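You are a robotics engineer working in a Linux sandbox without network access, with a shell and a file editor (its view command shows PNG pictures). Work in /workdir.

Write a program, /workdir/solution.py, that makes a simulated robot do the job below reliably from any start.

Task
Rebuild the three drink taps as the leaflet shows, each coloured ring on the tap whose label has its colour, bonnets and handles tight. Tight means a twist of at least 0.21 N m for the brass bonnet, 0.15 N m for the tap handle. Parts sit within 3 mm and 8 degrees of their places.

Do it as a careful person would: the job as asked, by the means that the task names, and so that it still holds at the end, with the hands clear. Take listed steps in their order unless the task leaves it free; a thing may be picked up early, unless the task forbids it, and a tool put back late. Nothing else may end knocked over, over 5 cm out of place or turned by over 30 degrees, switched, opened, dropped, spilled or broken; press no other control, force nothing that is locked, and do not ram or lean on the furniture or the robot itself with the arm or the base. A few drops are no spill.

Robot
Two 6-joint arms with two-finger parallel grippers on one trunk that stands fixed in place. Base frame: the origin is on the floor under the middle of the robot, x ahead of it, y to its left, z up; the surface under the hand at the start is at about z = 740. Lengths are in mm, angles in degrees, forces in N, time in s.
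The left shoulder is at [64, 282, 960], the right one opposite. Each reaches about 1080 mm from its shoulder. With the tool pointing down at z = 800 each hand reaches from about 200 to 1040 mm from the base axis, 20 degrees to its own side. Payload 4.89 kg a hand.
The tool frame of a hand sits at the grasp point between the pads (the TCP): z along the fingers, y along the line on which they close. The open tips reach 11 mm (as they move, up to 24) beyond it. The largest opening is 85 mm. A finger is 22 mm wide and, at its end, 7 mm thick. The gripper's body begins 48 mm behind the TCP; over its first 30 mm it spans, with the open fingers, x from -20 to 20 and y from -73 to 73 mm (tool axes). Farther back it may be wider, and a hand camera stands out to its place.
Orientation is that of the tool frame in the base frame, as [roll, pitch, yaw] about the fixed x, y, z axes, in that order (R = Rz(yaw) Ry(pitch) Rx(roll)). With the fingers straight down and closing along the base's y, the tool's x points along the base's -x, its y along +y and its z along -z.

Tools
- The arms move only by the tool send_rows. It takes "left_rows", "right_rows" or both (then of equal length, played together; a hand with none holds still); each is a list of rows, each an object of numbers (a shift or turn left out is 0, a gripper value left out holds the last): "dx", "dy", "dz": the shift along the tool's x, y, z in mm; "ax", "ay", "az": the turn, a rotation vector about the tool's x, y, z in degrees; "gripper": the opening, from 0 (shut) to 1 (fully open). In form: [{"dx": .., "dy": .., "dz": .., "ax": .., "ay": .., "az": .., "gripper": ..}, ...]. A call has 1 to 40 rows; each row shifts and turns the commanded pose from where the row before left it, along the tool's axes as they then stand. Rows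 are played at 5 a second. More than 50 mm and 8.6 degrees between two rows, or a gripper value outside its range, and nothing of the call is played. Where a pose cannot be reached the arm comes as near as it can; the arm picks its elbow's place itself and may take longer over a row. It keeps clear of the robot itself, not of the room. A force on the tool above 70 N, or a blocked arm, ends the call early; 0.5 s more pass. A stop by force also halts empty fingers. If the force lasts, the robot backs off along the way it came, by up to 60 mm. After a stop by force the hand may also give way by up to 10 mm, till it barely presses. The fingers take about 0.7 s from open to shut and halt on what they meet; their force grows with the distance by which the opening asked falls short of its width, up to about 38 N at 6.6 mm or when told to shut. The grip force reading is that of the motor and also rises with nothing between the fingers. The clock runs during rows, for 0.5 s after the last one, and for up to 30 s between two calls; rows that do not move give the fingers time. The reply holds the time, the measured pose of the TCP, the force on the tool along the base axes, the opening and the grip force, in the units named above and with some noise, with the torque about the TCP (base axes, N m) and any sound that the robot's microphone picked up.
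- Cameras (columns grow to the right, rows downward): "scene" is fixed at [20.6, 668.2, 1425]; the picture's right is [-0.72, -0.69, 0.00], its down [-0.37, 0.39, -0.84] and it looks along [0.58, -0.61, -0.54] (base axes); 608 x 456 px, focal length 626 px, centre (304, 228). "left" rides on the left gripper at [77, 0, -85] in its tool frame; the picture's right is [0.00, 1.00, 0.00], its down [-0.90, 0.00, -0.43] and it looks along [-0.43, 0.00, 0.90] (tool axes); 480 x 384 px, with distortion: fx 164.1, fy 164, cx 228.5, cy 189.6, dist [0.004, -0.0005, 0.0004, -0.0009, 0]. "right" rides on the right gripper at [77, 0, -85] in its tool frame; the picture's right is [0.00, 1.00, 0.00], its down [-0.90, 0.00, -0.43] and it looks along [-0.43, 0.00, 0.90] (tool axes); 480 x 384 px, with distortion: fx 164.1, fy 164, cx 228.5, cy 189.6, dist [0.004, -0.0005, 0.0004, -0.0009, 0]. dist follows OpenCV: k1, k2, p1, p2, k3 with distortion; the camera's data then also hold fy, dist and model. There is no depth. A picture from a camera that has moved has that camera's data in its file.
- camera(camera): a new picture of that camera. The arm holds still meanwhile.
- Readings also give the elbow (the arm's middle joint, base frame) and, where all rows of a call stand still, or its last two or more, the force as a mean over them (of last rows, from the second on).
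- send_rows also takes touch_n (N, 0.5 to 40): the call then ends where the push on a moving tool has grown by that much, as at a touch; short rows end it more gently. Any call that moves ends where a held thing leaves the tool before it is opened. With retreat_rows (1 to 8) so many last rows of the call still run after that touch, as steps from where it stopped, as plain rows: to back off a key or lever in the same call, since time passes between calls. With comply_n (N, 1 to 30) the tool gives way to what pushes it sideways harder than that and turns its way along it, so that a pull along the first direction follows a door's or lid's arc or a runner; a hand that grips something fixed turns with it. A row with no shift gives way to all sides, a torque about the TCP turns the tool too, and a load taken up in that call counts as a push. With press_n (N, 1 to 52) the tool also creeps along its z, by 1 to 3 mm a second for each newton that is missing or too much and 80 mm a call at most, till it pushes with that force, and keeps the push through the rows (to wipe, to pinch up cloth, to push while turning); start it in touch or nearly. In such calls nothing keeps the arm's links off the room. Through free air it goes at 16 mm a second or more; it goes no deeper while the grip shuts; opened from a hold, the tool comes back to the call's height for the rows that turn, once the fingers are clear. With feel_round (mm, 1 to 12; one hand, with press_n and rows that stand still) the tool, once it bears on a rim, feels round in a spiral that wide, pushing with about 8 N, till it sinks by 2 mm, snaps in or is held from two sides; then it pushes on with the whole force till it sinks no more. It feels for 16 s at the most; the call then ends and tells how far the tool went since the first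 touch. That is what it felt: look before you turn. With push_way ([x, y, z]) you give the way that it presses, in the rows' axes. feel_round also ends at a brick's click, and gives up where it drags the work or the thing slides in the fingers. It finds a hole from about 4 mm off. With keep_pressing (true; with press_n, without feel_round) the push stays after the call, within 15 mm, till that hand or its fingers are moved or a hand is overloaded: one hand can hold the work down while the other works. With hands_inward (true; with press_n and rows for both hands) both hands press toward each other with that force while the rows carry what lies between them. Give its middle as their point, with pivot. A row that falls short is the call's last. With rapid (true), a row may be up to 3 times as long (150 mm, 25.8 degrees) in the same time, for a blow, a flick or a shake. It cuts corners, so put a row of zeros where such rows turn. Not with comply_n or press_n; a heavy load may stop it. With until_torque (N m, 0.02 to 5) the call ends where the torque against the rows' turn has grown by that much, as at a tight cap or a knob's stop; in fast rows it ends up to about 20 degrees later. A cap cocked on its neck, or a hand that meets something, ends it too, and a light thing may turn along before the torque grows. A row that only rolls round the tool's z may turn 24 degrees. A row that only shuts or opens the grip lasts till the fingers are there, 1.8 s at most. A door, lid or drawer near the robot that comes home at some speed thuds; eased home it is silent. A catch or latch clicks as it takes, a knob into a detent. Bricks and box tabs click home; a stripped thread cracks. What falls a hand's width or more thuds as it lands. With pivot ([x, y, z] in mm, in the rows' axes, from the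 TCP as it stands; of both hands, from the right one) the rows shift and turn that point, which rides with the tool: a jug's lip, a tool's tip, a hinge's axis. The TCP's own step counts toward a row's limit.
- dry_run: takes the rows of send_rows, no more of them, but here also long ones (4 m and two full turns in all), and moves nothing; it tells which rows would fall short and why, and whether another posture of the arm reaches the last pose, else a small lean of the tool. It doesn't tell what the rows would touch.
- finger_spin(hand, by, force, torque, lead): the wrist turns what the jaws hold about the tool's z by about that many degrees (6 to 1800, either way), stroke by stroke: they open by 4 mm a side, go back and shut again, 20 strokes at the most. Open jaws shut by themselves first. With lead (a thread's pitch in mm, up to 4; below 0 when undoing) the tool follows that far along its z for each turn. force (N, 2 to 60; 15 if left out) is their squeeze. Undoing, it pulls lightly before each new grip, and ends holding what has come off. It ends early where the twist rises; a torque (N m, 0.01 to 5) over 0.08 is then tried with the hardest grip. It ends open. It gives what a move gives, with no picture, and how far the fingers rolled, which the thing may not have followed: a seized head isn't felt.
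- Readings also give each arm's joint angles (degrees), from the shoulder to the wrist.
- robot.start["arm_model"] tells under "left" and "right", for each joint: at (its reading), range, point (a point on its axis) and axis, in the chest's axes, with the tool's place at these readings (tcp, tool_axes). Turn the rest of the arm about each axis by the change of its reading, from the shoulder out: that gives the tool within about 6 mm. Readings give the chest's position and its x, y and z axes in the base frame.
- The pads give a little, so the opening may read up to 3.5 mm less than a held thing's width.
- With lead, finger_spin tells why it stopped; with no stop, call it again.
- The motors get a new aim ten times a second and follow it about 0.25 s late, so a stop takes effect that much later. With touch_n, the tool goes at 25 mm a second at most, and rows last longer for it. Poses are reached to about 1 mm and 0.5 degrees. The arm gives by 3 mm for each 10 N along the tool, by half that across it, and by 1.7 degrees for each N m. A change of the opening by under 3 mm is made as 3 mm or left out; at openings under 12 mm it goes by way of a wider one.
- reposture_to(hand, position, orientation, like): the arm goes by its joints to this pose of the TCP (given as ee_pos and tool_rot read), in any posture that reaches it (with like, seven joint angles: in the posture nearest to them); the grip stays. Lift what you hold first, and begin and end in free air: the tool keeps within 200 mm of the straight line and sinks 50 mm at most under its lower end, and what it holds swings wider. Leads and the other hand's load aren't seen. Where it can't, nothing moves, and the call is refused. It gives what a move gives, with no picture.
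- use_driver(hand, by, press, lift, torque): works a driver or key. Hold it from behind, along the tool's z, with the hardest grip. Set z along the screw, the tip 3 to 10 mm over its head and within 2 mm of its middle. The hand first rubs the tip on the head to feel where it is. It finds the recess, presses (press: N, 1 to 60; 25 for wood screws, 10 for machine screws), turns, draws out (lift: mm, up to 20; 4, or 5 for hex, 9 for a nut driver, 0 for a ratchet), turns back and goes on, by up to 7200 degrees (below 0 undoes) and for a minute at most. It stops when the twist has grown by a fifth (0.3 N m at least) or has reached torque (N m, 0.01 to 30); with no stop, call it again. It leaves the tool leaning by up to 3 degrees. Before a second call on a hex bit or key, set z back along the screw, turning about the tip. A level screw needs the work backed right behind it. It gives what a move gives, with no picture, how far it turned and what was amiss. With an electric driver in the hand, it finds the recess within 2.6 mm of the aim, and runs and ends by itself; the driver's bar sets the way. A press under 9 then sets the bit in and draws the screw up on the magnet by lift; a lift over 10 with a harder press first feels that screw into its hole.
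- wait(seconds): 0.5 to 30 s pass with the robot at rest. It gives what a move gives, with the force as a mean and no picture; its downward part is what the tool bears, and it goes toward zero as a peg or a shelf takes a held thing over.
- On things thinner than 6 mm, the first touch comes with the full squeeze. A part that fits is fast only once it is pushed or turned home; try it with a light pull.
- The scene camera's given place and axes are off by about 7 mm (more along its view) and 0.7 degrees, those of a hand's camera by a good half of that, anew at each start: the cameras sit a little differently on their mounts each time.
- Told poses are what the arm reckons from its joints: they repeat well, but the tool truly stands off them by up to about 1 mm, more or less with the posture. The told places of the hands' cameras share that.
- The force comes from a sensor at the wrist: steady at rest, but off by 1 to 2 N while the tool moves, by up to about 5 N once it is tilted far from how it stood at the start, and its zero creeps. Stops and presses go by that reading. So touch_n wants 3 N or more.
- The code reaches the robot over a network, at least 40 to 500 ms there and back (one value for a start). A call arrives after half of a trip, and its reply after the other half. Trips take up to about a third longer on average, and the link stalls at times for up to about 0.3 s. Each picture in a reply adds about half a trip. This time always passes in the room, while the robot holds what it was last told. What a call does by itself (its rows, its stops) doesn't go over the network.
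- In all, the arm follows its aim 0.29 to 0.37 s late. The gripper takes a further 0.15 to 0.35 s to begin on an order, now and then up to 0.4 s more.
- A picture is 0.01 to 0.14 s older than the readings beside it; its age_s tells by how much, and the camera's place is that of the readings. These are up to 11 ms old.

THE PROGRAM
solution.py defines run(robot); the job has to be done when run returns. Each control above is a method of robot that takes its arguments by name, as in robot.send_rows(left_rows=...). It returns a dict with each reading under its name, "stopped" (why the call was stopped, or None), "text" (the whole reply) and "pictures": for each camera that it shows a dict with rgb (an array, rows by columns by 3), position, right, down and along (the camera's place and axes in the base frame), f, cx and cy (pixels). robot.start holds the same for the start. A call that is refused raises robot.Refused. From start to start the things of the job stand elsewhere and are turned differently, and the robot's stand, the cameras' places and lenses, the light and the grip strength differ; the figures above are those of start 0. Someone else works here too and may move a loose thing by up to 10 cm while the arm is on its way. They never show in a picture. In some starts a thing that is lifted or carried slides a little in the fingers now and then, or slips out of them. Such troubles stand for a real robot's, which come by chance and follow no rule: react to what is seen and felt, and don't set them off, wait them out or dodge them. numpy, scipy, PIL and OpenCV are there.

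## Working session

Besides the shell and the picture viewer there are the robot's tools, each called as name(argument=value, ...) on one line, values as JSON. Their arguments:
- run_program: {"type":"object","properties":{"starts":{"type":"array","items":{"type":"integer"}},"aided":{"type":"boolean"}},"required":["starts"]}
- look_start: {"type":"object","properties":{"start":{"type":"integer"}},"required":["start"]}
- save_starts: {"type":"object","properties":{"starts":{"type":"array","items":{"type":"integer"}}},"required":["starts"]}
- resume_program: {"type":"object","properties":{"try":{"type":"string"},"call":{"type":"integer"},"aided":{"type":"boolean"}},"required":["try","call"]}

Start 0 reads:
time_s: 0.0
left_ee_pos: [600.2, 301.1, 1083.1]
left_tool_rot: [180.0, 0.0, 180.0]
left_contact_force: [0.0, 0.0, 0.0]
left_moment: [0.0, 0.0, 0.0]
left_width: 85.2
left_finger_force: 0.0
left_joint angles: [-1.6, 6.7, 0.0, 91.7, 98.3, 90.0, -1.5]
left_elbow: [109.2, 413.9, 1382.1]
right_ee_pos: [515.0, -221.9, 1076.2]
right_tool_rot: [180.0, 0.1, -180.0]
right_contact_force: [0.0, 0.0, 0.0]
right_moment: [0.0, 0.0, 0.0]
right_width: 85.2
right_finger_force: 0.2
right_joint angles: [7.9, -1.2, 0.0, 101.0, 99.9, 90.0, 7.9]
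right_elbow: [50.9, -414.2, 1385.0]
chest position: [0.1, 0.2, 960.0]
chest axes: [[1.0, 0.0, 0.0], [0.0, 1.0, 0.0], [0.0, 0.0, 1.0]]
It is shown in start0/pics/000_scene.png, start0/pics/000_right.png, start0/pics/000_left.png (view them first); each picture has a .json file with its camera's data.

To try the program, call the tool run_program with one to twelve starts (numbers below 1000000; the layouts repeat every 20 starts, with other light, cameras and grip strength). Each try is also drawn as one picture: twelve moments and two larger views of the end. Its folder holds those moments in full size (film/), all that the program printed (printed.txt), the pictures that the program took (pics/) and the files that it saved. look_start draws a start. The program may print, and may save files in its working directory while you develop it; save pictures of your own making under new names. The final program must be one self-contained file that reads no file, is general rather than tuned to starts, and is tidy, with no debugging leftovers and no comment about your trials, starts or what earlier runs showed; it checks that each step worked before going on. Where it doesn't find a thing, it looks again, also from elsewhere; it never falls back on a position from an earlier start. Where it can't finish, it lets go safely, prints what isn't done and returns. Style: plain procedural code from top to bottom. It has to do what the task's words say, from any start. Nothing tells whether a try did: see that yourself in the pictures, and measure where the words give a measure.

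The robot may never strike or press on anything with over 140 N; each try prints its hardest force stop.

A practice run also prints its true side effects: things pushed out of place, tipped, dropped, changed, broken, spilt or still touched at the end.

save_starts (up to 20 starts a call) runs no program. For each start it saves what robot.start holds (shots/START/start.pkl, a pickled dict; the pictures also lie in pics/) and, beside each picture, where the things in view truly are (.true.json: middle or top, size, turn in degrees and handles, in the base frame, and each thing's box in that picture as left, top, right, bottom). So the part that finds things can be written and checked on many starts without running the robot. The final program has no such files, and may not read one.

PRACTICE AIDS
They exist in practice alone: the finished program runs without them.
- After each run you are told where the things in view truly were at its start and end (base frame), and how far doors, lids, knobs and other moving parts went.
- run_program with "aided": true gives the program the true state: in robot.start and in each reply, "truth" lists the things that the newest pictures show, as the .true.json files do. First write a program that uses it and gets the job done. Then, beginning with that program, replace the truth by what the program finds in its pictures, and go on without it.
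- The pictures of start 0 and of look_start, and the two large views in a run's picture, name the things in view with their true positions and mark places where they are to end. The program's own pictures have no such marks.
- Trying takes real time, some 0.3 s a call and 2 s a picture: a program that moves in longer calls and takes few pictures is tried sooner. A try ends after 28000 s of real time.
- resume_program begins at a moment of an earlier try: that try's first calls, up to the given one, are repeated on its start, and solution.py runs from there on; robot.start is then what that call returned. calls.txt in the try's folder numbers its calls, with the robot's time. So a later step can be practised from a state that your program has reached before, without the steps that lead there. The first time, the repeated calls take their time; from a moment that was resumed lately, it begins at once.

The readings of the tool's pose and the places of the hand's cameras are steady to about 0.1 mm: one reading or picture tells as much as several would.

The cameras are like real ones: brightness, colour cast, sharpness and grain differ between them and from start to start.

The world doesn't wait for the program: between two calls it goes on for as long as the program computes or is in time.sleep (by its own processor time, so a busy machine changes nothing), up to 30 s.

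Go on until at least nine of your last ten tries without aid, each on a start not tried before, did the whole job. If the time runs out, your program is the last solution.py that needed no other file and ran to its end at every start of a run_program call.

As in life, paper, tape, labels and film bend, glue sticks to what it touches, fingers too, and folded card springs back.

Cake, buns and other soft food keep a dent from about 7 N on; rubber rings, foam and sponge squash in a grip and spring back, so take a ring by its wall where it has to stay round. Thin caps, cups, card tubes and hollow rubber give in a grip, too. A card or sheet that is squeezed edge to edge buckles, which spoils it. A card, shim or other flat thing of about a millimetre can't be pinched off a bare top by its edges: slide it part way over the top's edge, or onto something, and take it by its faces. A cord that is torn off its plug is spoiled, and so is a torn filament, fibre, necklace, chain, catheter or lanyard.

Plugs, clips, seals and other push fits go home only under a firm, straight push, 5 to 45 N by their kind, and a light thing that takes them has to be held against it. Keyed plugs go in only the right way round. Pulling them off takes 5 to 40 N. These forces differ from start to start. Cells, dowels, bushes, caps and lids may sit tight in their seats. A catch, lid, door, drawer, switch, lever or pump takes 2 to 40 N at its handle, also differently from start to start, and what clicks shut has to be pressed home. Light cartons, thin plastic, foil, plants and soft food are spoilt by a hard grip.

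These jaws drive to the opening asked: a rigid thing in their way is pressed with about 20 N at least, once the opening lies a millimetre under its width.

```bash
cd /workdir; ls -laR . | head -50; cat start0/pics/*.json; nproc; free -g; python3 -c "import cv2, scipy, numpy; print(cv2.__version__, scipy.__version__, numpy.__version__)"; pip list 2>/dev/null
```

```text
.:
total 16
drwxr-xr-x  4 agent agent 4096 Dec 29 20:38 .
drwxr-xr-x 22 root  root  4096 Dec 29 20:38 ..
drwxr-xr-x  2 agent agent 4096 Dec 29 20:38 pics
drwxr-xr-x  3 agent agent 4096 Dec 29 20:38 start0

./pics:
total 8
drwxr-xr-x 2 agent agent 4096 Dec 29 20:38 .
drwxr-xr-x 4 agent agent 4096 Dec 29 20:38 ..

./start0:
total 12
drwxr-xr-x 3 agent agent 4096 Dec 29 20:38 .
drwxr-xr-x 4 agent agent 4096 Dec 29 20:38 ..
drwxr-xr-x 2 agent agent 4096 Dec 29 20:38 pics

./start0/pics:
total 876
drwxr-xr-x 2 agent agent   4096 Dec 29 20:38 .
drwxr-xr-x 3 agent agent   4096 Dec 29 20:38 ..
-rw-r--r-- 1 agent agent    271 Jan  1  1970 000_left.json
-rw-r--r-- 1 agent agent 274303 Jan  1  1970 000_left.png
-rw-r--r-- 1 agent agent    274 Jan  1  1970 000_right.json
-rw-r--r-- 1 agent agent 234794 Jan  1  1970 000_right.png
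-rw-r--r-- 1 agent agent    191 Jan  1  1970 000_scene.json
-rw-r--r-- 1 agent agent 364016 Jan  1  1970 000_scene.png
{"position": [524.1, 300.4, 1169.1], "right": [-0.0006, 1.0, -0.0011], "down": [0.903, 0.0011, 0.4296], "along": [0.4296, -0.0007, -0.903], "f": 164.1, "cx": 228.5, "cy": 189.6, "fy": 164.0, "dist": [0.004, -0.0005, 0.0004, -0.0009, 0], "model": "radial", "age_s": 0.119}{"position": [438.4, -221.9, 1161.9], "right": [0.0007, 1.0, -0.0008], "down": [0.9022, -0.0003, 0.4313], "along": [0.4313, -0.0011, -0.9022], "f": 164.1, "cx": 228.5, "cy": 189.6, "fy": 164.0, "dist": [0.004, -0.0005, 0.0004, -0.0009, 0], "model": "radial", "age_s": 0.112}{"position": [20.6, 668.2, 1425.0], "right": [-0.7245, -0.6893, 0.0], "down": [-0.374, 0.3931, -0.84], "along": [0.579, -0.6086, -0.5425], "f": 626.4, "cx": 304.0, "cy": 228.0, "age_s": 0.12}2
               total        used        free      shared  buff/cache   available
Mem:               3           0           3           0           0           3
Swap:              0           0           0
4.12.0 1.16.1 2.3.5
```

View /workdir/start0/pics/000_scene.png

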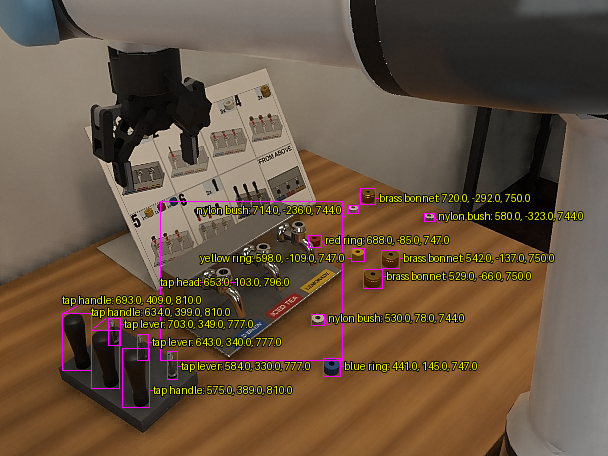

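View /workdir/start0/pics/000_right.png

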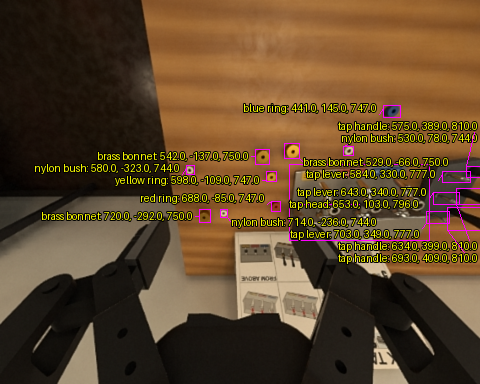

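View /workdir/start0/pics/000_left.png

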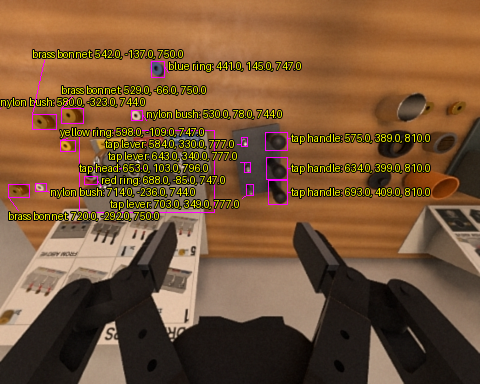

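save_starts(starts=[0,1,2,3,4,5,6,7,8,9,10,11,12,13,14,15,16,17,18,19])

```text
shots/0: start.pkl, pics/000_scene.true.json, pics/000_right.true.json, pics/000_left.true.json
shots/1: start.pkl, pics/000_scene.true.json, pics/000_right.true.json, pics/000_left.true.json
shots/2: start.pkl, pics/000_scene.true.json, pics/000_right.true.json, pics/000_left.true.json
shots/3: start.pkl, pics/000_scene.true.json, pics/000_right.true.json, pics/000_left.true.json
shots/4: start.pkl, pics/000_scene.true.json, pics/000_right.true.json, pics/000_left.true.json
shots/5: start.pkl, pics/000_scene.true.json, pics/000_right.true.json, pics/000_left.true.json
shots/6: start.pkl, pics/000_scene.true.json, pics/000_right.true.json, pics/000_left.true.json
shots/7: start.pkl, pics/000_scene.true.json, pics/000_right.true.json, pics/000_left.true.json
shots/8: start.pkl, pics/000_scene.true.json, pics/000_right.true.json, pics/000_left.true.json
shots/9: start.pkl, pics/000_scene.true.json, pics/000_right.true.json, pics/000_left.true.json
shots/10: start.pkl, pics/000_scene.true.json, pics/000_right.true.json, pics/000_left.true.json
shots/11: start.pkl, pics/000_scene.true.json, pics/000_right.true.json, pics/000_left.true.json
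shots/12: start.pkl, pics/000_scene.true.json, pics/000_right.true.json, pics/000_left.true.json
shots/13: start.pkl, pics/000_scene.true.json, pics/000_right.true.json, pics/000_left.true.json
shots/14: start.pkl, pics/000_scene.true.json, pics/000_right.true.json, pics/000_left.true.json
shots/15: start.pkl, pics/000_scene.true.json, pics/000_right.true.json, pics/000_left.true.json
shots/16: start.pkl, pics/000_scene.true.json, pics/000_right.true.json, pics/000_left.true.json
shots/17: start.pkl, pics/000_scene.true.json, pics/000_right.true.json, pics/000_left.true.json
shots/18: start.pkl, pics/000_scene.true.json, pics/000_right.true.json, pics/000_left.true.json
shots/19: start.pkl, pics/000_scene.true.json, pics/000_right.true.json, pics/000_left.true.json
```

```bash
cd /workdir; ls shots/0/pics; cat shots/0/pics/000_scene.true.json; echo; python3 -c "
import pickle
s=pickle.load(open('shots/0/start.pkl','rb'))
for k,v in s.items():
    if k=='pictures':
        for c,p in v.items(): print(c,{a:(b if a!='rgb' else b.shape) for a,b in p.items()})
    else: print(k,':',v)
"
```

```text
000_left.json
000_left.png
000_left.true.json
000_right.json
000_right.png
000_right.true.json
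000_scene.json
000_scene.png
000_scene.true.json
{"time_s": 0.0, "things": [{"name": "tap head", "centre": [653.0, 103.0, 796.0], "size": [290.0, 160.0, 112.0], "yaw": -86.0, "tilt": 0, "foot_top_z": [740.0, 852.0], "box": [160, 201, 342, 360]}, {"name": "tap lever", "centre": [584.0, 330.0, 777.0], "size": [13.0, 13.0, 64.0], "yaw": -81.0, "tilt": 0, "foot_top_z": [745.0, 808.0], "box": [167, 351, 177, 379]}, {"name": "nylon bush", "centre": [580.0, -323.0, 744.0], "size": [21.0, 20.0, 8.0], "yaw": -110.0, "tilt": 0, "foot_top_z": [740.0, 748.0], "box": [424, 213, 434, 221]}, {"name": "blue ring", "centre": [441.0, 145.0, 747.0], "size": [24.0, 23.0, 14.0], "yaw": 56.0, "tilt": 0, "foot_top_z": [740.0, 754.0], "box": [323, 358, 340, 376]}, {"name": "tap lever", "centre": [643.0, 340.0, 777.0], "size": [13.0, 13.0, 64.0], "yaw": -81.0, "tilt": 0, "foot_top_z": [745.0, 808.0], "box": [137, 334, 148, 360]}, {"name": "nylon bush", "centre": [714.0, -236.0, 744.0], "size": [21.0, 20.0, 8.0], "yaw": 24.0, "tilt": 0, "foot_top_z": [740.0, 748.0], "box": [348, 205, 358, 213]}, {"name": "red ring", "centre": [688.0, -85.0, 747.0], "size": [24.0, 23.0, 14.0], "yaw": -43.0, "tilt": 0, "foot_top_z": [740.0, 754.0], "box": [308, 235, 321, 247]}, {"name": "tap lever", "centre": [703.0, 349.0, 777.0], "size": [13.0, 13.0, 64.0], "yaw": -81.0, "tilt": 0, "foot_top_z": [745.0, 808.0], "box": [108, 318, 120, 345]}, {"name": "nylon bush", "centre": [530.0, 78.0, 744.0], "size": [21.0, 20.0, 8.0], "yaw": -54.0, "tilt": 0, "foot_top_z": [740.0, 748.0], "box": [311, 314, 324, 325]}, {"name": "yellow ring", "centre": [598.0, -109.0, 747.0], "size": [24.0, 23.0, 14.0], "yaw": 36.0, "tilt": 0, "foot_top_z": [740.0, 754.0], "box": [351, 248, 364, 261]}, {"name": "brass bonnet", "centre": [529.0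, -66.0, 750.0], "size": [31.0, 31.0, 21.0], "yaw": -173.0, "tilt": 0, "foot_top_z": [740.0, 761.0], "box": [363, 269, 382, 288]}, {"name": "tap handle", "centre": [575.0, 389.0, 810.0], "size": [29.0, 29.0, 92.0], "yaw": 99.0, "tilt": 0, "foot_top_z": [764.0, 856.0], "box": [122, 348, 149, 407]}, {"name": "brass bonnet", "centre": [720.0, -292.0, 750.0], "size": [31.0, 31.0, 21.0], "yaw": 48.0, "tilt": 0, "foot_top_z": [740.0, 761.0], "box": [360, 188, 375, 204]}, {"name": "tap handle", "centre": [634.0, 399.0, 810.0], "size": [29.0, 29.0, 92.0], "yaw": 99.0, "tilt": 0, "foot_top_z": [764.0, 856.0], "box": [91, 330, 119, 388]}, {"name": "brass bonnet", "centre": [542.0, -137.0, 750.0], "size": [31.0, 31.0, 21.0], "yaw": -3.0, "tilt": 0, "foot_top_z": [740.0, 761.0], "box": [381, 250, 399, 268]}, {"name": "tap handle", "centre": [693.0, 409.0, 810.0], "size": [29.0, 29.0, 92.0], "yaw": 99.0, "tilt": 0, "foot_top_z": [764.0, 856.0], "box": [62, 313, 91, 370]}]}
stopped : None
text : time_s: 0.0
left_ee_pos: [600.2, 301.1, 1083.1]
left_tool_rot: [180.0, 0.0, 180.0]
left_contact_force: [0.0, 0.0, 0.0]
left_moment: [0.0, 0.0, 0.0]
left_width: 85.2
left_finger_force: 0.0
left_joint angles: [-1.6, 6.7, 0.0, 91.7, 98.3, 90.0, -1.5]
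left_elbow: [109.2, 413.9, 1382.1]
right_ee_pos: [515.0, -221.9, 1076.2]
right_tool_rot: [180.0, 0.1, -180.0]
right_contact_force: [0.0, 0.0, 0.0]
right_moment: [0.0, 0.0, 0.0]
right_width: 85.2
right_finger_force: 0.2
right_joint angles: [7.9, -1.2, 0.0, 101.0, 99.9, 90.0, 7.9]
right_elbow: [50.9, -414.2, 1385.0]
chest position: [0.1, 0.2, 960.0]
chest axes: [[1.0, 0.0, 0.0], [0.0, 1.0, 0.0], [0.0, 0.0, 1.0]]
time_s : 0.0
left_ee_pos : [600.2, 301.1, 1083.1]
left_tool_rot : [180.0, 0.0, 180.0]
left_contact_force : [0.0, 0.0, 0.0]
left_moment : [0.0, 0.0, 0.0]
left_width : 85.2
left_finger_force : 0.0
left_joint angles : [-1.6, 6.7, 0.0, 91.7, 98.3, 90.0, -1.5]
left_elbow : [109.2, 413.9, 1382.1]
right_ee_pos : [515.0, -221.9, 1076.2]
right_tool_rot : [180.0, 0.1, -180.0]
right_contact_force : [0.0, 0.0, 0.0]
right_moment : [0.0, 0.0, 0.0]
right_width : 85.2
right_finger_force : 0.2
right_joint angles : [7.9, -1.2, 0.0, 101.0, 99.9, 90.0, 7.9]
right_elbow : [50.9, -414.2, 1385.0]
chest position : [0.1, 0.2, 960.0]
chest axes : [[1.0, 0.0, 0.0], [0.0, 1.0, 0.0], [0.0, 0.0, 1.0]]
scene {'position': array([  20.6,  668.2, 1425. ]), 'right': array([-0.7245, -0.6893,  0.    ]), 'down': array([-0.374 ,  0.3931, -0.84  ]), 'along': array([ 0.579 , -0.6086, -0.5425]), 'f': 626.4, 'cx': 304.0, 'cy': 228.0, 'age_s': 0.12, 'rgb': (456, 608, 3)}
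right {'position': array([ 438.4, -221.9, 1161.9]), 'right': array([ 7.e-04,  1.e+00, -8.e-04]), 'down': array([ 9.022e-01, -3.000e-04,  4.313e-01]), 'along': array([ 0.4313, -0.0011, -0.9022]), 'f': 164.1, 'cx': 228.5, 'cy': 189.6, 'fy': 164.0, 'dist': array([ 0.004 , -0.0005,  0.0004, -0.0009,  0.    ]), 'model': 'radial', 'age_s': 0.112, 'rgb': (384, 480, 3)}
left {'position': array([ 524.1,  300.4, 1169.1]), 'right': array([-6.0e-04,  1.0e+00, -1.1e-03]), 'down': array([0.903 , 0.0011, 0.4296]), 'along': array([ 4.296e-01, -7.000e-04, -9.030e-01]), 'f': 164.1, 'cx': 228.5, 'cy': 189.6, 'fy': 164.0, 'dist': array([ 0.004 , -0.0005,  0.0004, -0.0009,  0.    ]), 'model': 'radial', 'age_s': 0.119, 'rgb': (384, 480, 3)}
arm_model : {'left': {'at': [-1.59, 6.66, 0.0, 91.69, 98.3, 90.0, -1.55], 'range': [[-170.0, 170.0], [-95.0, 112.0], [0.0, 0.0], [2.0, 164.0], [-66.0, 273.0], [-170.0, 170.0], [-175.0, 175.0]], 'point': [[60.0, 420.0, 0.0], [63.8, 282.1, 0.0], [63.8, 282.1, 0.0], [109.4, 414.4, 422.1], [497.1, 425.1, 365.2], [500.7, 298.2, 365.2], [600.5, 300.9, 265.2]], 'axis': [[0.0, 0.0, -1.0], [-0.0277, 0.9996, 0.0], [0.0, 0.0, 0.0], [-0.0277, 0.9996, 0.0], [0.0277, -0.9996, 0.0], [0.9996, 0.0277, -0.0008], [0.0008, 0.0001, 1.0]], 'slides': [False, False, False, False, False, False, False], 'tcp': [600.4, 300.9, 123.1], 'tool_axes': [[-1.0, -0.0007, 0.0008], [-0.0007, 1.0, -0.0001], [-0.0008, -0.0001, -1.0]]}, 'right': {'at': [7.88, -1.15, 0.0, 100.98, 99.89, 89.99, 7.91], 'range': [[-170.0, 170.0], [-95.0, 112.0], [0.0, 0.0], [2.0, 164.0], [-66.0, 273.0], [-170.0, 170.0], [-175.0, 175.0]], 'point': [[60.0, -420.0, 0.0], [41.1, -283.3, 0.0], [41.1, -283.3, 0.0], [50.6, -414.2, 424.9], [433.2, -361.3, 358.0], [415.8, -235.5, 358.0], [514.9, -221.7, 258.1]], 'axis': [[0.0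, 0.0, 1.0], [-0.1371, 0.9906, 0.0], [0.0, 0.0, 0.0], [-0.1371, 0.9906, 0.0], [0.1371, -0.9906, 0.0], [-0.9906, -0.1371, -0.0011], [0.001, 0.0003, -1.0]], 'slides': [False, False, False, False, False, False, False], 'tcp': [515.1, -221.7, 116.1], 'tool_axes': [[-1.0, 0.0006, -0.001], [0.0006, 1.0, 0.0003], [0.001, 0.0003, -1.0]]}}
```

```bash
cd /workdir; mkdir -p v; python3 -c "
import pickle,cv2,numpy as np
for cam in ['scene','left','right']:
  for g in range(2):
    ims=[pickle.load(open(f'shots/{i}/start.pkl','rb'))['pictures'][cam]['rgb'] for i in range(g*10,g*10+10)]
    ims+= [ims[0]*0]*2
    m=np.vstack([np.hstack(ims[r*3:r*3+3]) for r in range(4)])
    cv2.imwrite(f'v/all_{cam}{g}.png',m[:,:,::-1])
s=pickle.load(open('shots/0/start.pkl','rb'))['pictures']['scene']['rgb']
cv2.imwrite('v/s0.png',cv2.resize(s[50:440,40:460,::-1],None,fx=3.5,fy=3.5,interpolation=cv2.INTER_CUBIC))
"
```

```text
(no output)
```

View /workdir/v/s0.png

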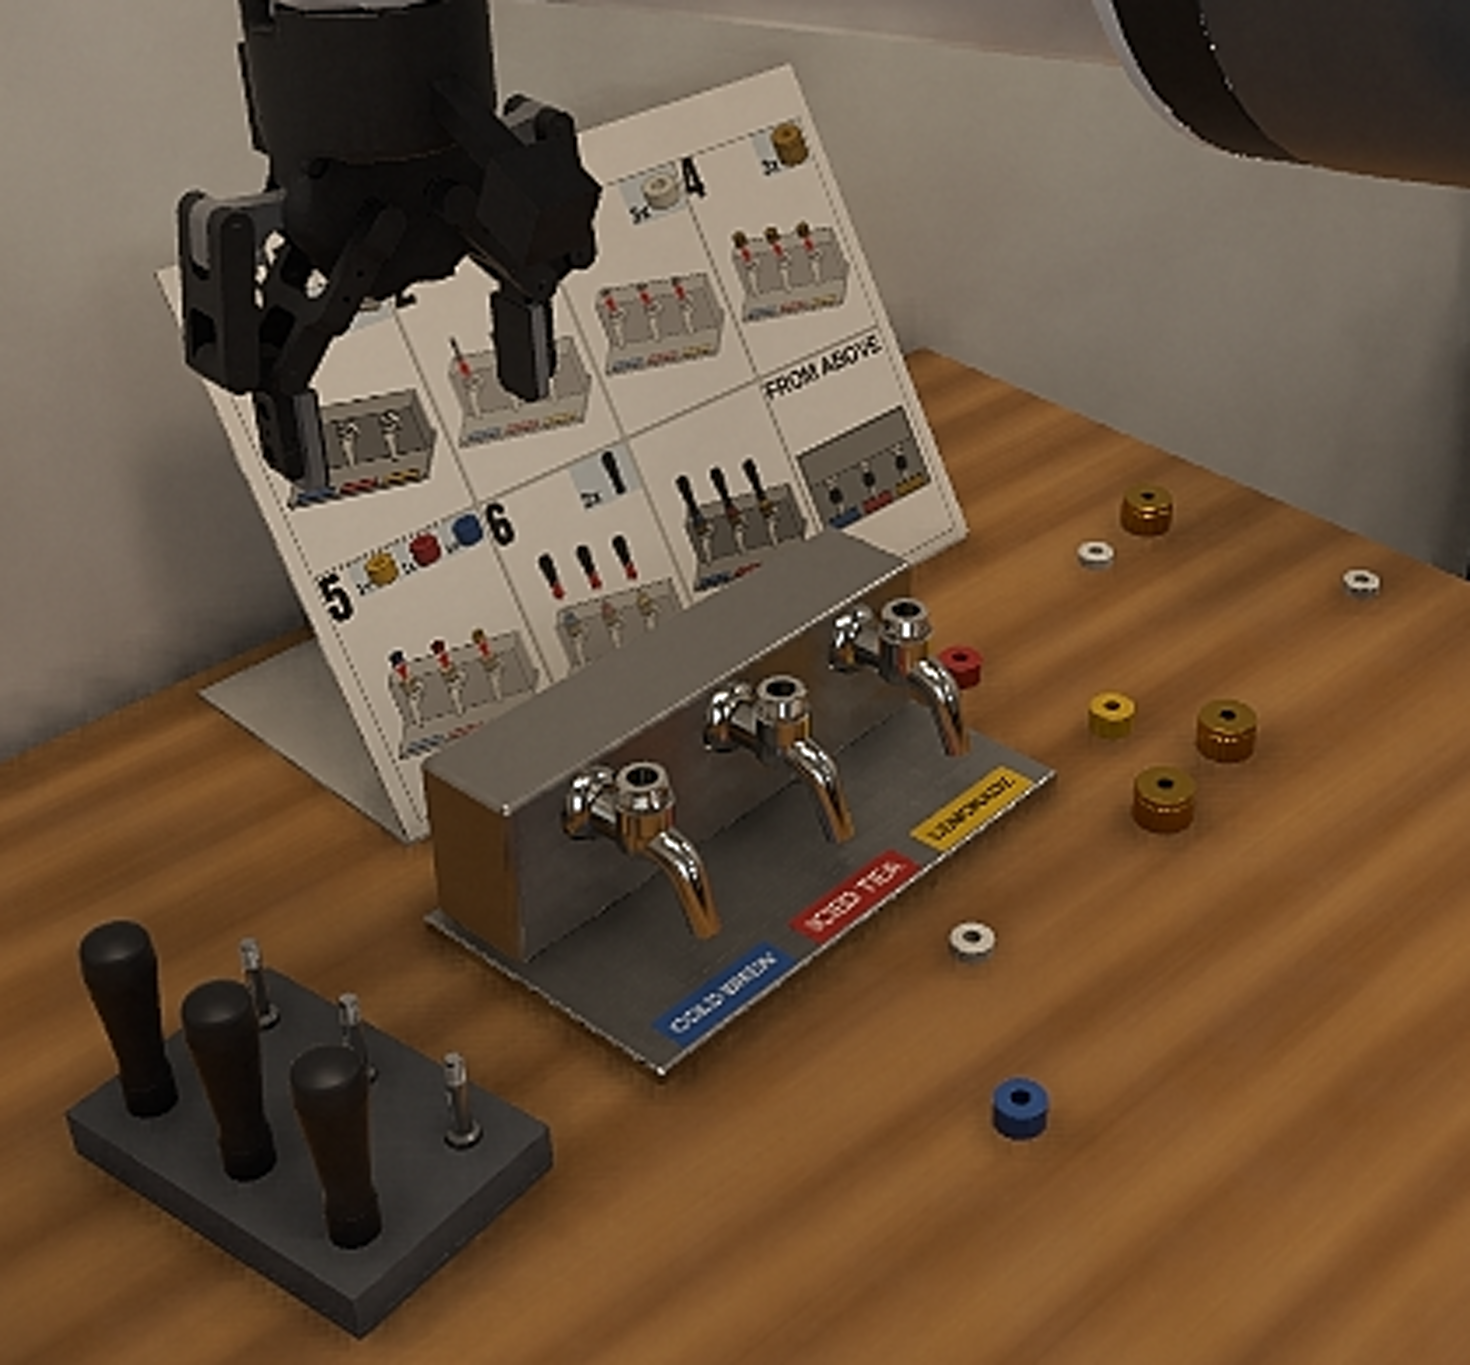

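View /workdir/v/all_scene0.png

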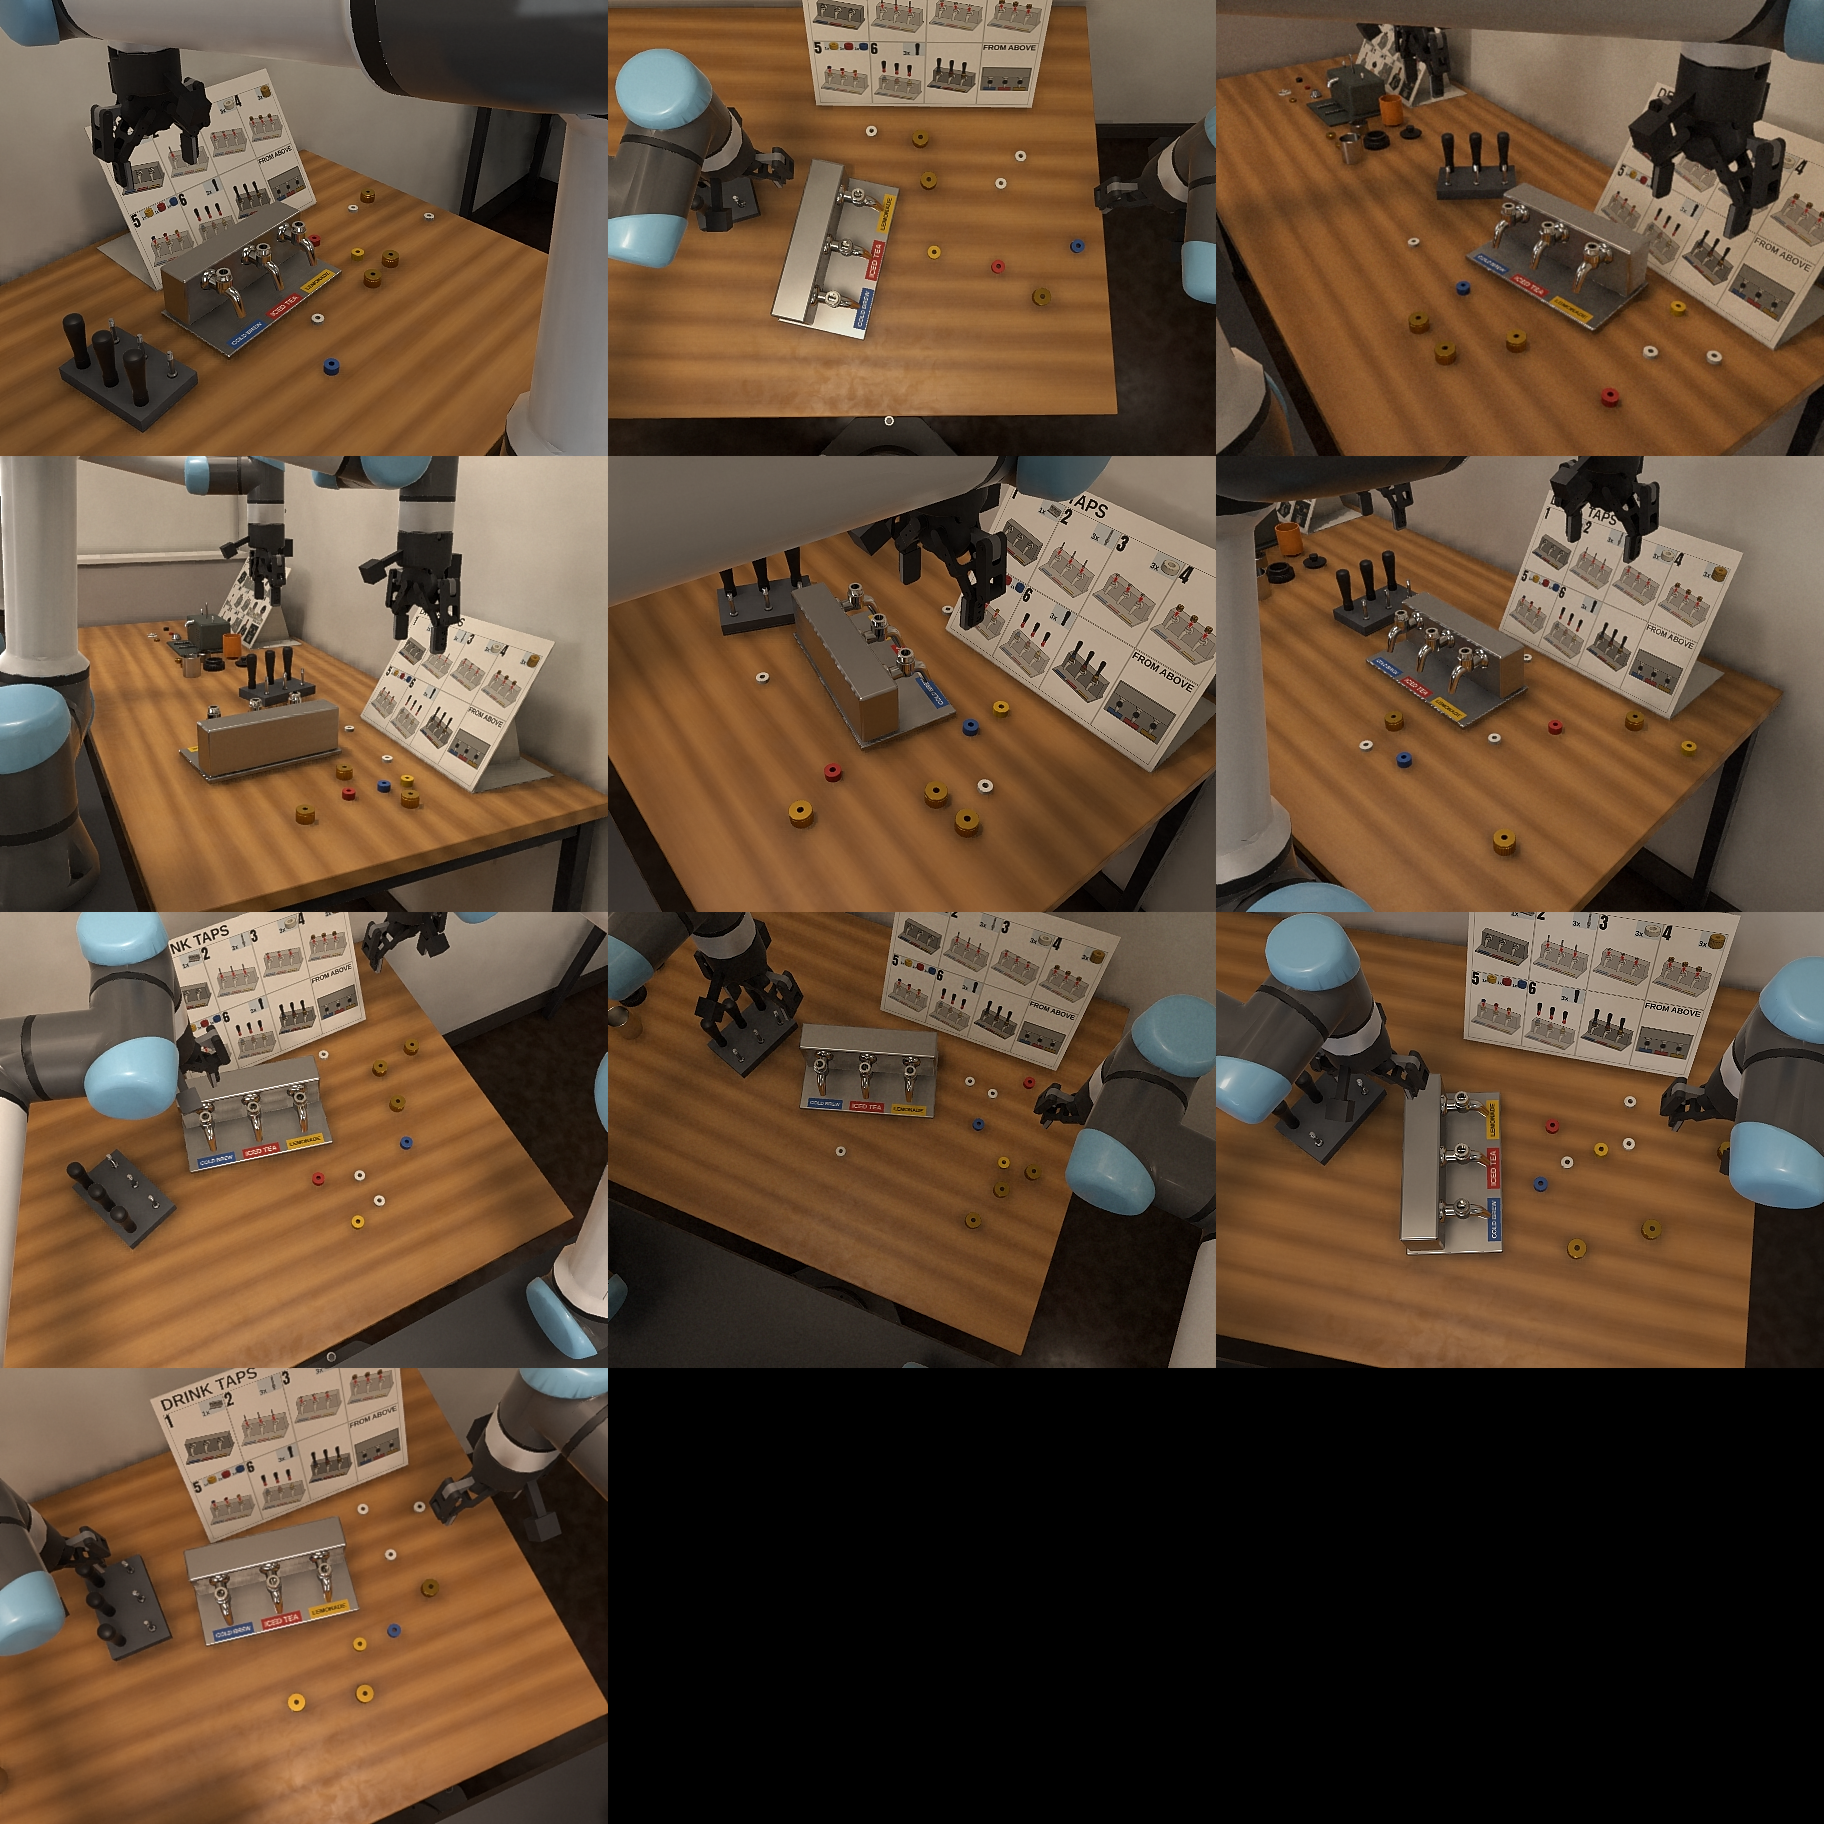

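```bash
cd /workdir; python3 -c "
import json,pickle,glob
for i in range(20):
    T={}
    for c in ['scene','left','right']:
        for t in json.load(open(f'shots/{i}/pics/000_{c}.true.json'))['things']:
            T[(t['name'],tuple(t['centre']))]=t
    s=pickle.load(open(f'shots/{i}/start.pkl','rb'))
    print('---',i,'L',s['left_ee_pos'],s['left_tool_rot'],'R',s['right_ee_pos'],s['right_tool_rot'],s['chest position'], [ (p['f'],p['rgb'].shape[:2]) for p in s['pictures'].values()])
    by={}
    for (n,c),t in T.items(): by.setdefault(n,[]).append((int(c[0]),int(c[1]),int(t['foot_top_z'][0]),int(t['yaw'])) if n in('tap head','tap lever') else (int(c[0]),int(c[1])))
    print('  ',{k:v for k,v in sorted(by.items())})
"
```

```text
--- 0 L [600.2, 301.1, 1083.1] [180.0, 0.0, 180.0] R [515.0, -221.9, 1076.2] [180.0, 0.1, -180.0] [0.1, 0.2, 960.0] [(626.4, (456, 608)), (164.1, (384, 480)), (164.1, (384, 480))]
   {'blue ring': [(441, 145)], 'brass bonnet': [(529, -66), (720, -292), (542, -137)], 'nylon bush': [(580, -323), (714, -236), (530, 78)], 'red ring': [(688, -85)], 'tap handle': [(575, 389), (634, 399), (693, 409)], 'tap head': [(653, 103, 740, -86)], 'tap lever': [(584, 330, 745, -81), (643, 340, 745, -81), (703, 349, 745, -81)], 'yellow ring': [(598, -109)]}
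--- 1 L [639.1, 161.8, 1037.9] [-180.0, 0.0, -179.9] R [601.5, -381.7, 1030.3] [-179.9, 0.1, -179.9] [0.1, -0.1, 959.9] [(587.1, (456, 608)), (164.1, (384, 480)), (164.1, (384, 480))]
   {'blue ring': [(594, -375)], 'brass bonnet': [(501, -303), (721, -102), (805, -87)], 'nylon bush': [(823, 7), (771, -279), (717, -239)], 'red ring': [(557, -227)], 'tap handle': [(658, 302), (716, 319), (773, 336)], 'tap head': [(584, 63, 740, -13)], 'tap lever': [(675, 245, 745, -74), (732, 261, 745, -74), (790, 278, 745, -74)], 'yellow ring': [(584, -110)]}
--- 2 L [523.3, 200.4, 1047.3] [180.0, -0.1, -180.0] R [544.5, -351.0, 1074.7] [-180.0, -0.1, 180.0] [-0.0, -0.1, 959.9] [(585.0, (456, 608)), (164.1, (384, 480)), (164.1, (384, 480))]
   {'blue ring': [(479, 29)], 'brass bonnet': [(377, -8), (478, -129), (379, -89)], 'nylon bush': [(473, 204), (701, -319), (631, -258)], 'red ring': [(523, -288)], 'tap handle': [(655, 383), (705, 351), (756, 319)], 'tap head': [(635, -20, 740, -78)], 'tap lever': [(622, 333, 745, -122), (673, 301, 745, -122), (724, 268, 745, -122)], 'yellow ring': [(736, -217)]}
--- 3 L [555.9, 69.6, 1038.6] [-180.0, 0.0, -180.0] R [596.5, -420.2, 1051.6] [-180.0, 0.1, 180.0] [0.0, -0.1, 960.0] [(626.4, (456, 608)), (164.1, (384, 480)), (164.1, (384, 480))]
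   {'blue ring': [(640, -284)], 'brass bonnet': [(600, -208), (652, -349), (465, -325)], 'nylon bush': [(674, 39), (724, -2), (713, -178)], 'red ring': [(567, -284)], 'tap handle': [(607, 307), (664, 325), (721, 342)], 'tap head': [(493, -49, 740, -175)], 'tap lever': [(624, 250, 745, -73), (681, 267, 745, -73), (739, 285, 745, -73)], 'yellow ring': [(690, -282)]}
--- 4 L [698.9, 256.2, 1027.5] [180.0, 0.0, -180.0] R [514.4, -222.6, 1083.1] [180.0, -0.1, -180.0] [0.1, -0.0, 960.1] [(626.4, (456, 608)), (164.1, (384, 480)), (164.1, (384, 480))]
   {'blue ring': [(639, -165)], 'brass bonnet': [(360, -143), (519, -229), (522, -287)], 'nylon bush': [(447, 123), (584, -257), (799, 73)], 'red ring': [(431, -109)], 'tap handle': [(502, 333), (557, 310), (613, 287)], 'tap head': [(591, 26, 740, 79)], 'tap lever': [(479, 277, 745, -112), (534, 254, 745, -112), (590, 232, 745, -112)], 'yellow ring': [(701, -167)]}
--- 5 L [584.5, 179.1, 1029.2] [-180.0, 0.0, 180.0] R [627.5, -249.4, 1096.9] [180.0, 0.0, 180.0] [0.0, 0.2, 959.9] [(626.4, (456, 608)), (164.1, (384, 480)), (164.1, (384, 480))]
   {'blue ring': [(394, -68)], 'brass bonnet': [(384, -301), (441, 17), (722, -283)], 'nylon bush': [(374, 6), (530, -136), (742, -15)], 'red ring': [(620, -192)], 'tap handle': [(598, 372), (658, 374), (718, 375)], 'tap head': [(594, 61, 740, -92)], 'tap lever': [(600, 312, 745, -88), (660, 314, 745, -88), (720, 315, 745, -88)], 'yellow ring': [(727, -386)]}
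--- 6 L [549.0, 115.8, 1121.2] [-179.9, 0.1, -179.9] R [691.5, -328.6, 1031.5] [-180.0, 0.0, -180.0] [0.0, 0.1, 960.0] [(569.0, (456, 608)), (164.1, (384, 480)), (164.1, (384, 480))]
   {'blue ring': [(471, -267)], 'brass bonnet': [(648, -307), (665, -396), (557, -296)], 'nylon bush': [(735, -216), (389, -158), (451, -149)], 'red ring': [(480, -72)], 'tap handle': [(541, 285), (597, 306), (653, 328)], 'tap head': [(647, -12, 740, -103)], 'tap lever': [(562, 229, 745, -69), (618, 250, 745, -69), (674, 272, 745, -69)], 'yellow ring': [(369, -99)]}
--- 7 L [533.0, 173.9, 1086.6] [180.0, 0.0, -180.0] R [520.3, -334.9, 1071.4] [-180.0, 0.0, 180.0] [0.1, 0.0, 959.9] [(492.3, (456, 608)), (164.1, (384, 480)), (164.1, (384, 480))]
   {'blue ring': [(594, -200)], 'brass bonnet': [(397, -258), (478, -291), (537, -339)], 'nylon bush': [(673, -205), (431, 48), (681, -149)], 'red ring': [(726, -270)], 'tap handle': [(555, 387), (611, 368), (668, 348)], 'tap head': [(604, 55, 740, -72)], 'tap lever': [(535, 331, 745, -109), (592, 311, 745, -109), (649, 292, 745, -109)], 'yellow ring': [(534, -277)]}
--- 8 L [548.0, 117.1, 1023.2] [179.9, 0.0, 180.0] R [550.1, -319.1, 1064.9] [-179.9, -0.2, -180.0] [0.1, -0.1, 960.0] [(626.4, (456, 608)), (164.1, (384, 480)), (164.1, (384, 480))]
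   {'blue ring': [(533, -114)], 'brass bonnet': [(488, -309), (650, -423), (434, -192)], 'nylon bush': [(715, -246), (634, -253), (581, -153)], 'red ring': [(641, -116)], 'tap handle': [(556, 328), (610, 303), (664, 277)], 'tap head': [(531, 35, 740, 12)], 'tap lever': [(530, 274, 745, -115), (585, 248, 745, -115), (639, 223, 745, -115)], 'yellow ring': [(613, -207)]}
--- 9 L [687.8, 358.2, 1027.7] [-180.0, 0.0, -180.0] R [533.8, -172.1, 1118.1] [180.0, 0.0, 180.0] [0.2, -0.1, 960.1] [(585.3, (456, 608)), (164.1, (384, 480)), (164.1, (384, 480))]
   {'blue ring': [(479, -87)], 'brass bonnet': [(430, 128), (525, -182), (396, 12)], 'nylon bush': [(615, -145), (681, -239), (721, -136)], 'red ring': [(676, -287)], 'tap handle': [(654, 375), (714, 375), (774, 375)], 'tap head': [(642, 84, 740, -100)], 'tap lever': [(654, 315, 745, -90), (714, 315, 745, -90), (774, 315, 745, -90)], 'yellow ring': [(481, -18)]}
--- 10 L [587.9, 185.2, 1104.1] [-180.0, -0.1, 180.0] R [663.7, -294.7, 1053.3] [180.0, 0.0, 180.0] [-0.1, -0.3, 960.1] [(626.4, (456, 608)), (164.1, (384, 480)), (164.1, (384, 480))]
   {'blue ring': [(602, -319)], 'brass bonnet': [(538, -293), (561, -205), (720, -190)], 'nylon bush': [(678, -96), (795, 187), (476, 33)], 'red ring': [(546, -92)], 'tap handle': [(660, 346), (720, 349), (780, 353)], 'tap head': [(670, 90, 740, -90)], 'tap lever': [(664, 286, 745, -86), (724, 290, 745, -86), (784, 293, 745, -86)], 'yellow ring': [(450, 81)]}
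--- 11 L [590.3, 260.3, 1019.7] [180.0, 0.0, -179.9] R [659.6, -324.4, 1022.0] [-180.0, 0.0, -179.9] [0.0, 0.0, 960.1] [(568.3, (456, 608)), (164.1, (384, 480)), (164.1, (384, 480))]
   {'blue ring': [(648, -146)], 'brass bonnet': [(800, -88), (805, -245), (524, 30)], 'nylon bush': [(568, 231), (702, -163), (529, -187)], 'red ring': [(656, -202)], 'tap handle': [(585, 373), (636, 404), (687, 435)], 'tap head': [(733, 110, 740, -100)], 'tap lever': [(616, 322, 745, -59), (668, 353, 745, -59), (719, 384, 745, -59)], 'yellow ring': [(580, 10)]}
--- 12 L [532.0, 176.9, 1034.4] [-180.0, 0.0, -180.0] R [493.5, -265.8, 1070.9] [180.0, 0.0, -180.0] [-0.1, 0.0, 959.9] [(626.4, (456, 608)), (164.1, (384, 480)), (164.1, (384, 480))]
   {'blue ring': [(394, -269)], 'brass bonnet': [(602, -221), (671, -287), (468, -291)], 'nylon bush': [(716, -104), (445, -223), (708, 129)], 'red ring': [(736, -38)], 'tap handle': [(573, 305), (622, 338), (672, 372)], 'tap head': [(516, 8, 740, 168)], 'tap lever': [(606, 255, 745, -56), (656, 289, 745, -56), (705, 323, 745, -56)], 'yellow ring': [(663, -196)]}
--- 13 L [533.3, 172.7, 1105.3] [180.0, 0.0, 180.0] R [580.7, -285.1, 1019.1] [180.0, 0.0, 180.0] [0.2, -0.2, 960.1] [(583.8, (456, 608)), (164.1, (384, 480)), (164.1, (384, 480))]
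   {'blue ring': [(698, -175)], 'brass bonnet': [(679, -296), (776, -181), (753, -286)], 'nylon bush': [(631, -1), (497, -57), (829, -284)], 'red ring': [(475, -168)], 'tap handle': [(593, 309), (650, 328), (706, 347)], 'tap head': [(768, 44, 740, -87)], 'tap lever': [(612, 252, 745, -71), (669, 271, 745, -71), (726, 290, 745, -71)], 'yellow ring': [(642, -348)]}
--- 14 L [549.6, 109.7, 1106.0] [180.0, 0.0, -179.9] R [569.5, -343.8, 1072.2] [-180.0, 0.0, -179.9] [0.3, -0.0, 960.0] [(541.8, (456, 608)), (164.1, (384, 480)), (164.1, (384, 480))]
   {'blue ring': [(467, -244)], 'brass bonnet': [(632, -108), (553, -178), (682, -170)], 'nylon bush': [(407, -164), (701, -304), (559, -231)], 'red ring': [(660, -297)], 'tap handle': [(516, 292), (572, 313), (629, 333)], 'tap head': [(578, 32, 740, -4)], 'tap lever': [(537, 236, 745, -70), (593, 256, 745, -70), (649, 277, 745, -70)], 'yellow ring': [(470, -308)]}
--- 15 L [591.7, 230.1, 1051.3] [180.0, 0.1, -180.0] R [582.1, -288.5, 1051.2] [-180.0, 0.0, -179.9] [0.2, 0.2, 960.1] [(626.4, (456, 608)), (164.1, (384, 480)), (164.1, (384, 480))]
   {'blue ring': [(661, -375)], 'brass bonnet': [(412, 18), (564, -115), (474, -342)], 'nylon bush': [(498, 49), (370, -122), (501, -124)], 'red ring': [(638, -180)], 'tap handle': [(550, 345), (609, 359), (667, 373)], 'tap head': [(614, 68, 740, -93)], 'tap lever': [(564, 286, 745, -76), (623, 300, 745, -76), (681, 314, 745, -76)], 'yellow ring': [(426, -164)]}
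--- 16 L [589.9, 164.8, 1114.0] [-180.0, -0.1, -179.9] R [560.8, -301.0, 1033.5] [180.0, 0.0, 180.0] [-0.1, 0.1, 960.1] [(527.2, (456, 608)), (164.1, (384, 480)), (164.1, (384, 480))]
   {'blue ring': [(722, -170)], 'brass bonnet': [(542, -12), (729, -237), (592, -163)], 'nylon bush': [(644, -228), (839, -16), (564, -213)], 'red ring': [(797, -162)], 'tap handle': [(552, 297), (604, 326), (657, 356)], 'tap head': [(686, 33, 740, -104)], 'tap lever': [(582, 245, 745, -61), (634, 274, 745, -61), (686, 304, 745, -61)], 'yellow ring': [(528, -145)]}
--- 17 L [694.2, 387.8, 1065.1] [-180.0, 0.0, 180.0] R [527.6, -188.6, 1039.2] [179.9, -0.1, 180.0] [-0.1, -0.0, 960.0] [(626.4, (456, 608)), (164.1, (384, 480)), (164.1, (384, 480))]
   {'blue ring': [(559, -138)], 'brass bonnet': [(550, -283), (489, 239), (630, -306)], 'nylon bush': [(735, -123), (396, -277), (480, -237)], 'red ring': [(644, -158)], 'tap handle': [(641, 315), (699, 331), (757, 347)], 'tap head': [(610, 47, 740, -98)], 'tap lever': [(657, 257, 745, -75), (715, 273, 745, -75), (773, 289, 745, -75)], 'yellow ring': [(413, 74)]}
--- 18 L [673.2, 385.0, 1050.7] [180.0, 0.0, 180.0] R [537.0, -160.5, 1056.9] [180.0, 0.0, -180.0] [-0.1, -0.1, 959.9] [(626.4, (456, 608)), (164.1, (384, 480)), (164.1, (384, 480))]
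   {'blue ring': [(742, -89)], 'brass bonnet': [(544, -143), (470, -67), (385, 121)], 'nylon bush': [(751, -269), (421, -128), (669, -298)], 'red ring': [(472, 42)], 'tap handle': [(570, 401), (625, 423), (680, 446)], 'tap head': [(621, 74, 740, -87)], 'tap lever': [(592, 345, 745, -68), (648, 368, 745, -68), (703, 391, 745, -68)], 'yellow ring': [(452, -283)]}
--- 19 L [676.8, 394.0, 1074.1] [180.0, 0.0, -180.0] R [526.3, -194.8, 1044.5] [179.9, -0.2, 179.9] [0.1, -0.1, 960.0] [(603.2, (456, 608)), (164.1, (384, 480)), (164.1, (384, 480))]
   {'blue ring': [(765, 12)], 'brass bonnet': [(697, -241), (552, -67), (504, 199)], 'nylon bush': [(596, -175), (701, -59), (521, 47)], 'red ring': [(696, -123)], 'tap handle': [(577, 424), (634, 442), (692, 460)], 'tap head': [(645, 147, 740, -93)], 'tap lever': [(596, 366, 745, -72), (653, 385, 745, -72), (710, 403, 745, -72)], 'yellow ring': [(536, -179)]}
```

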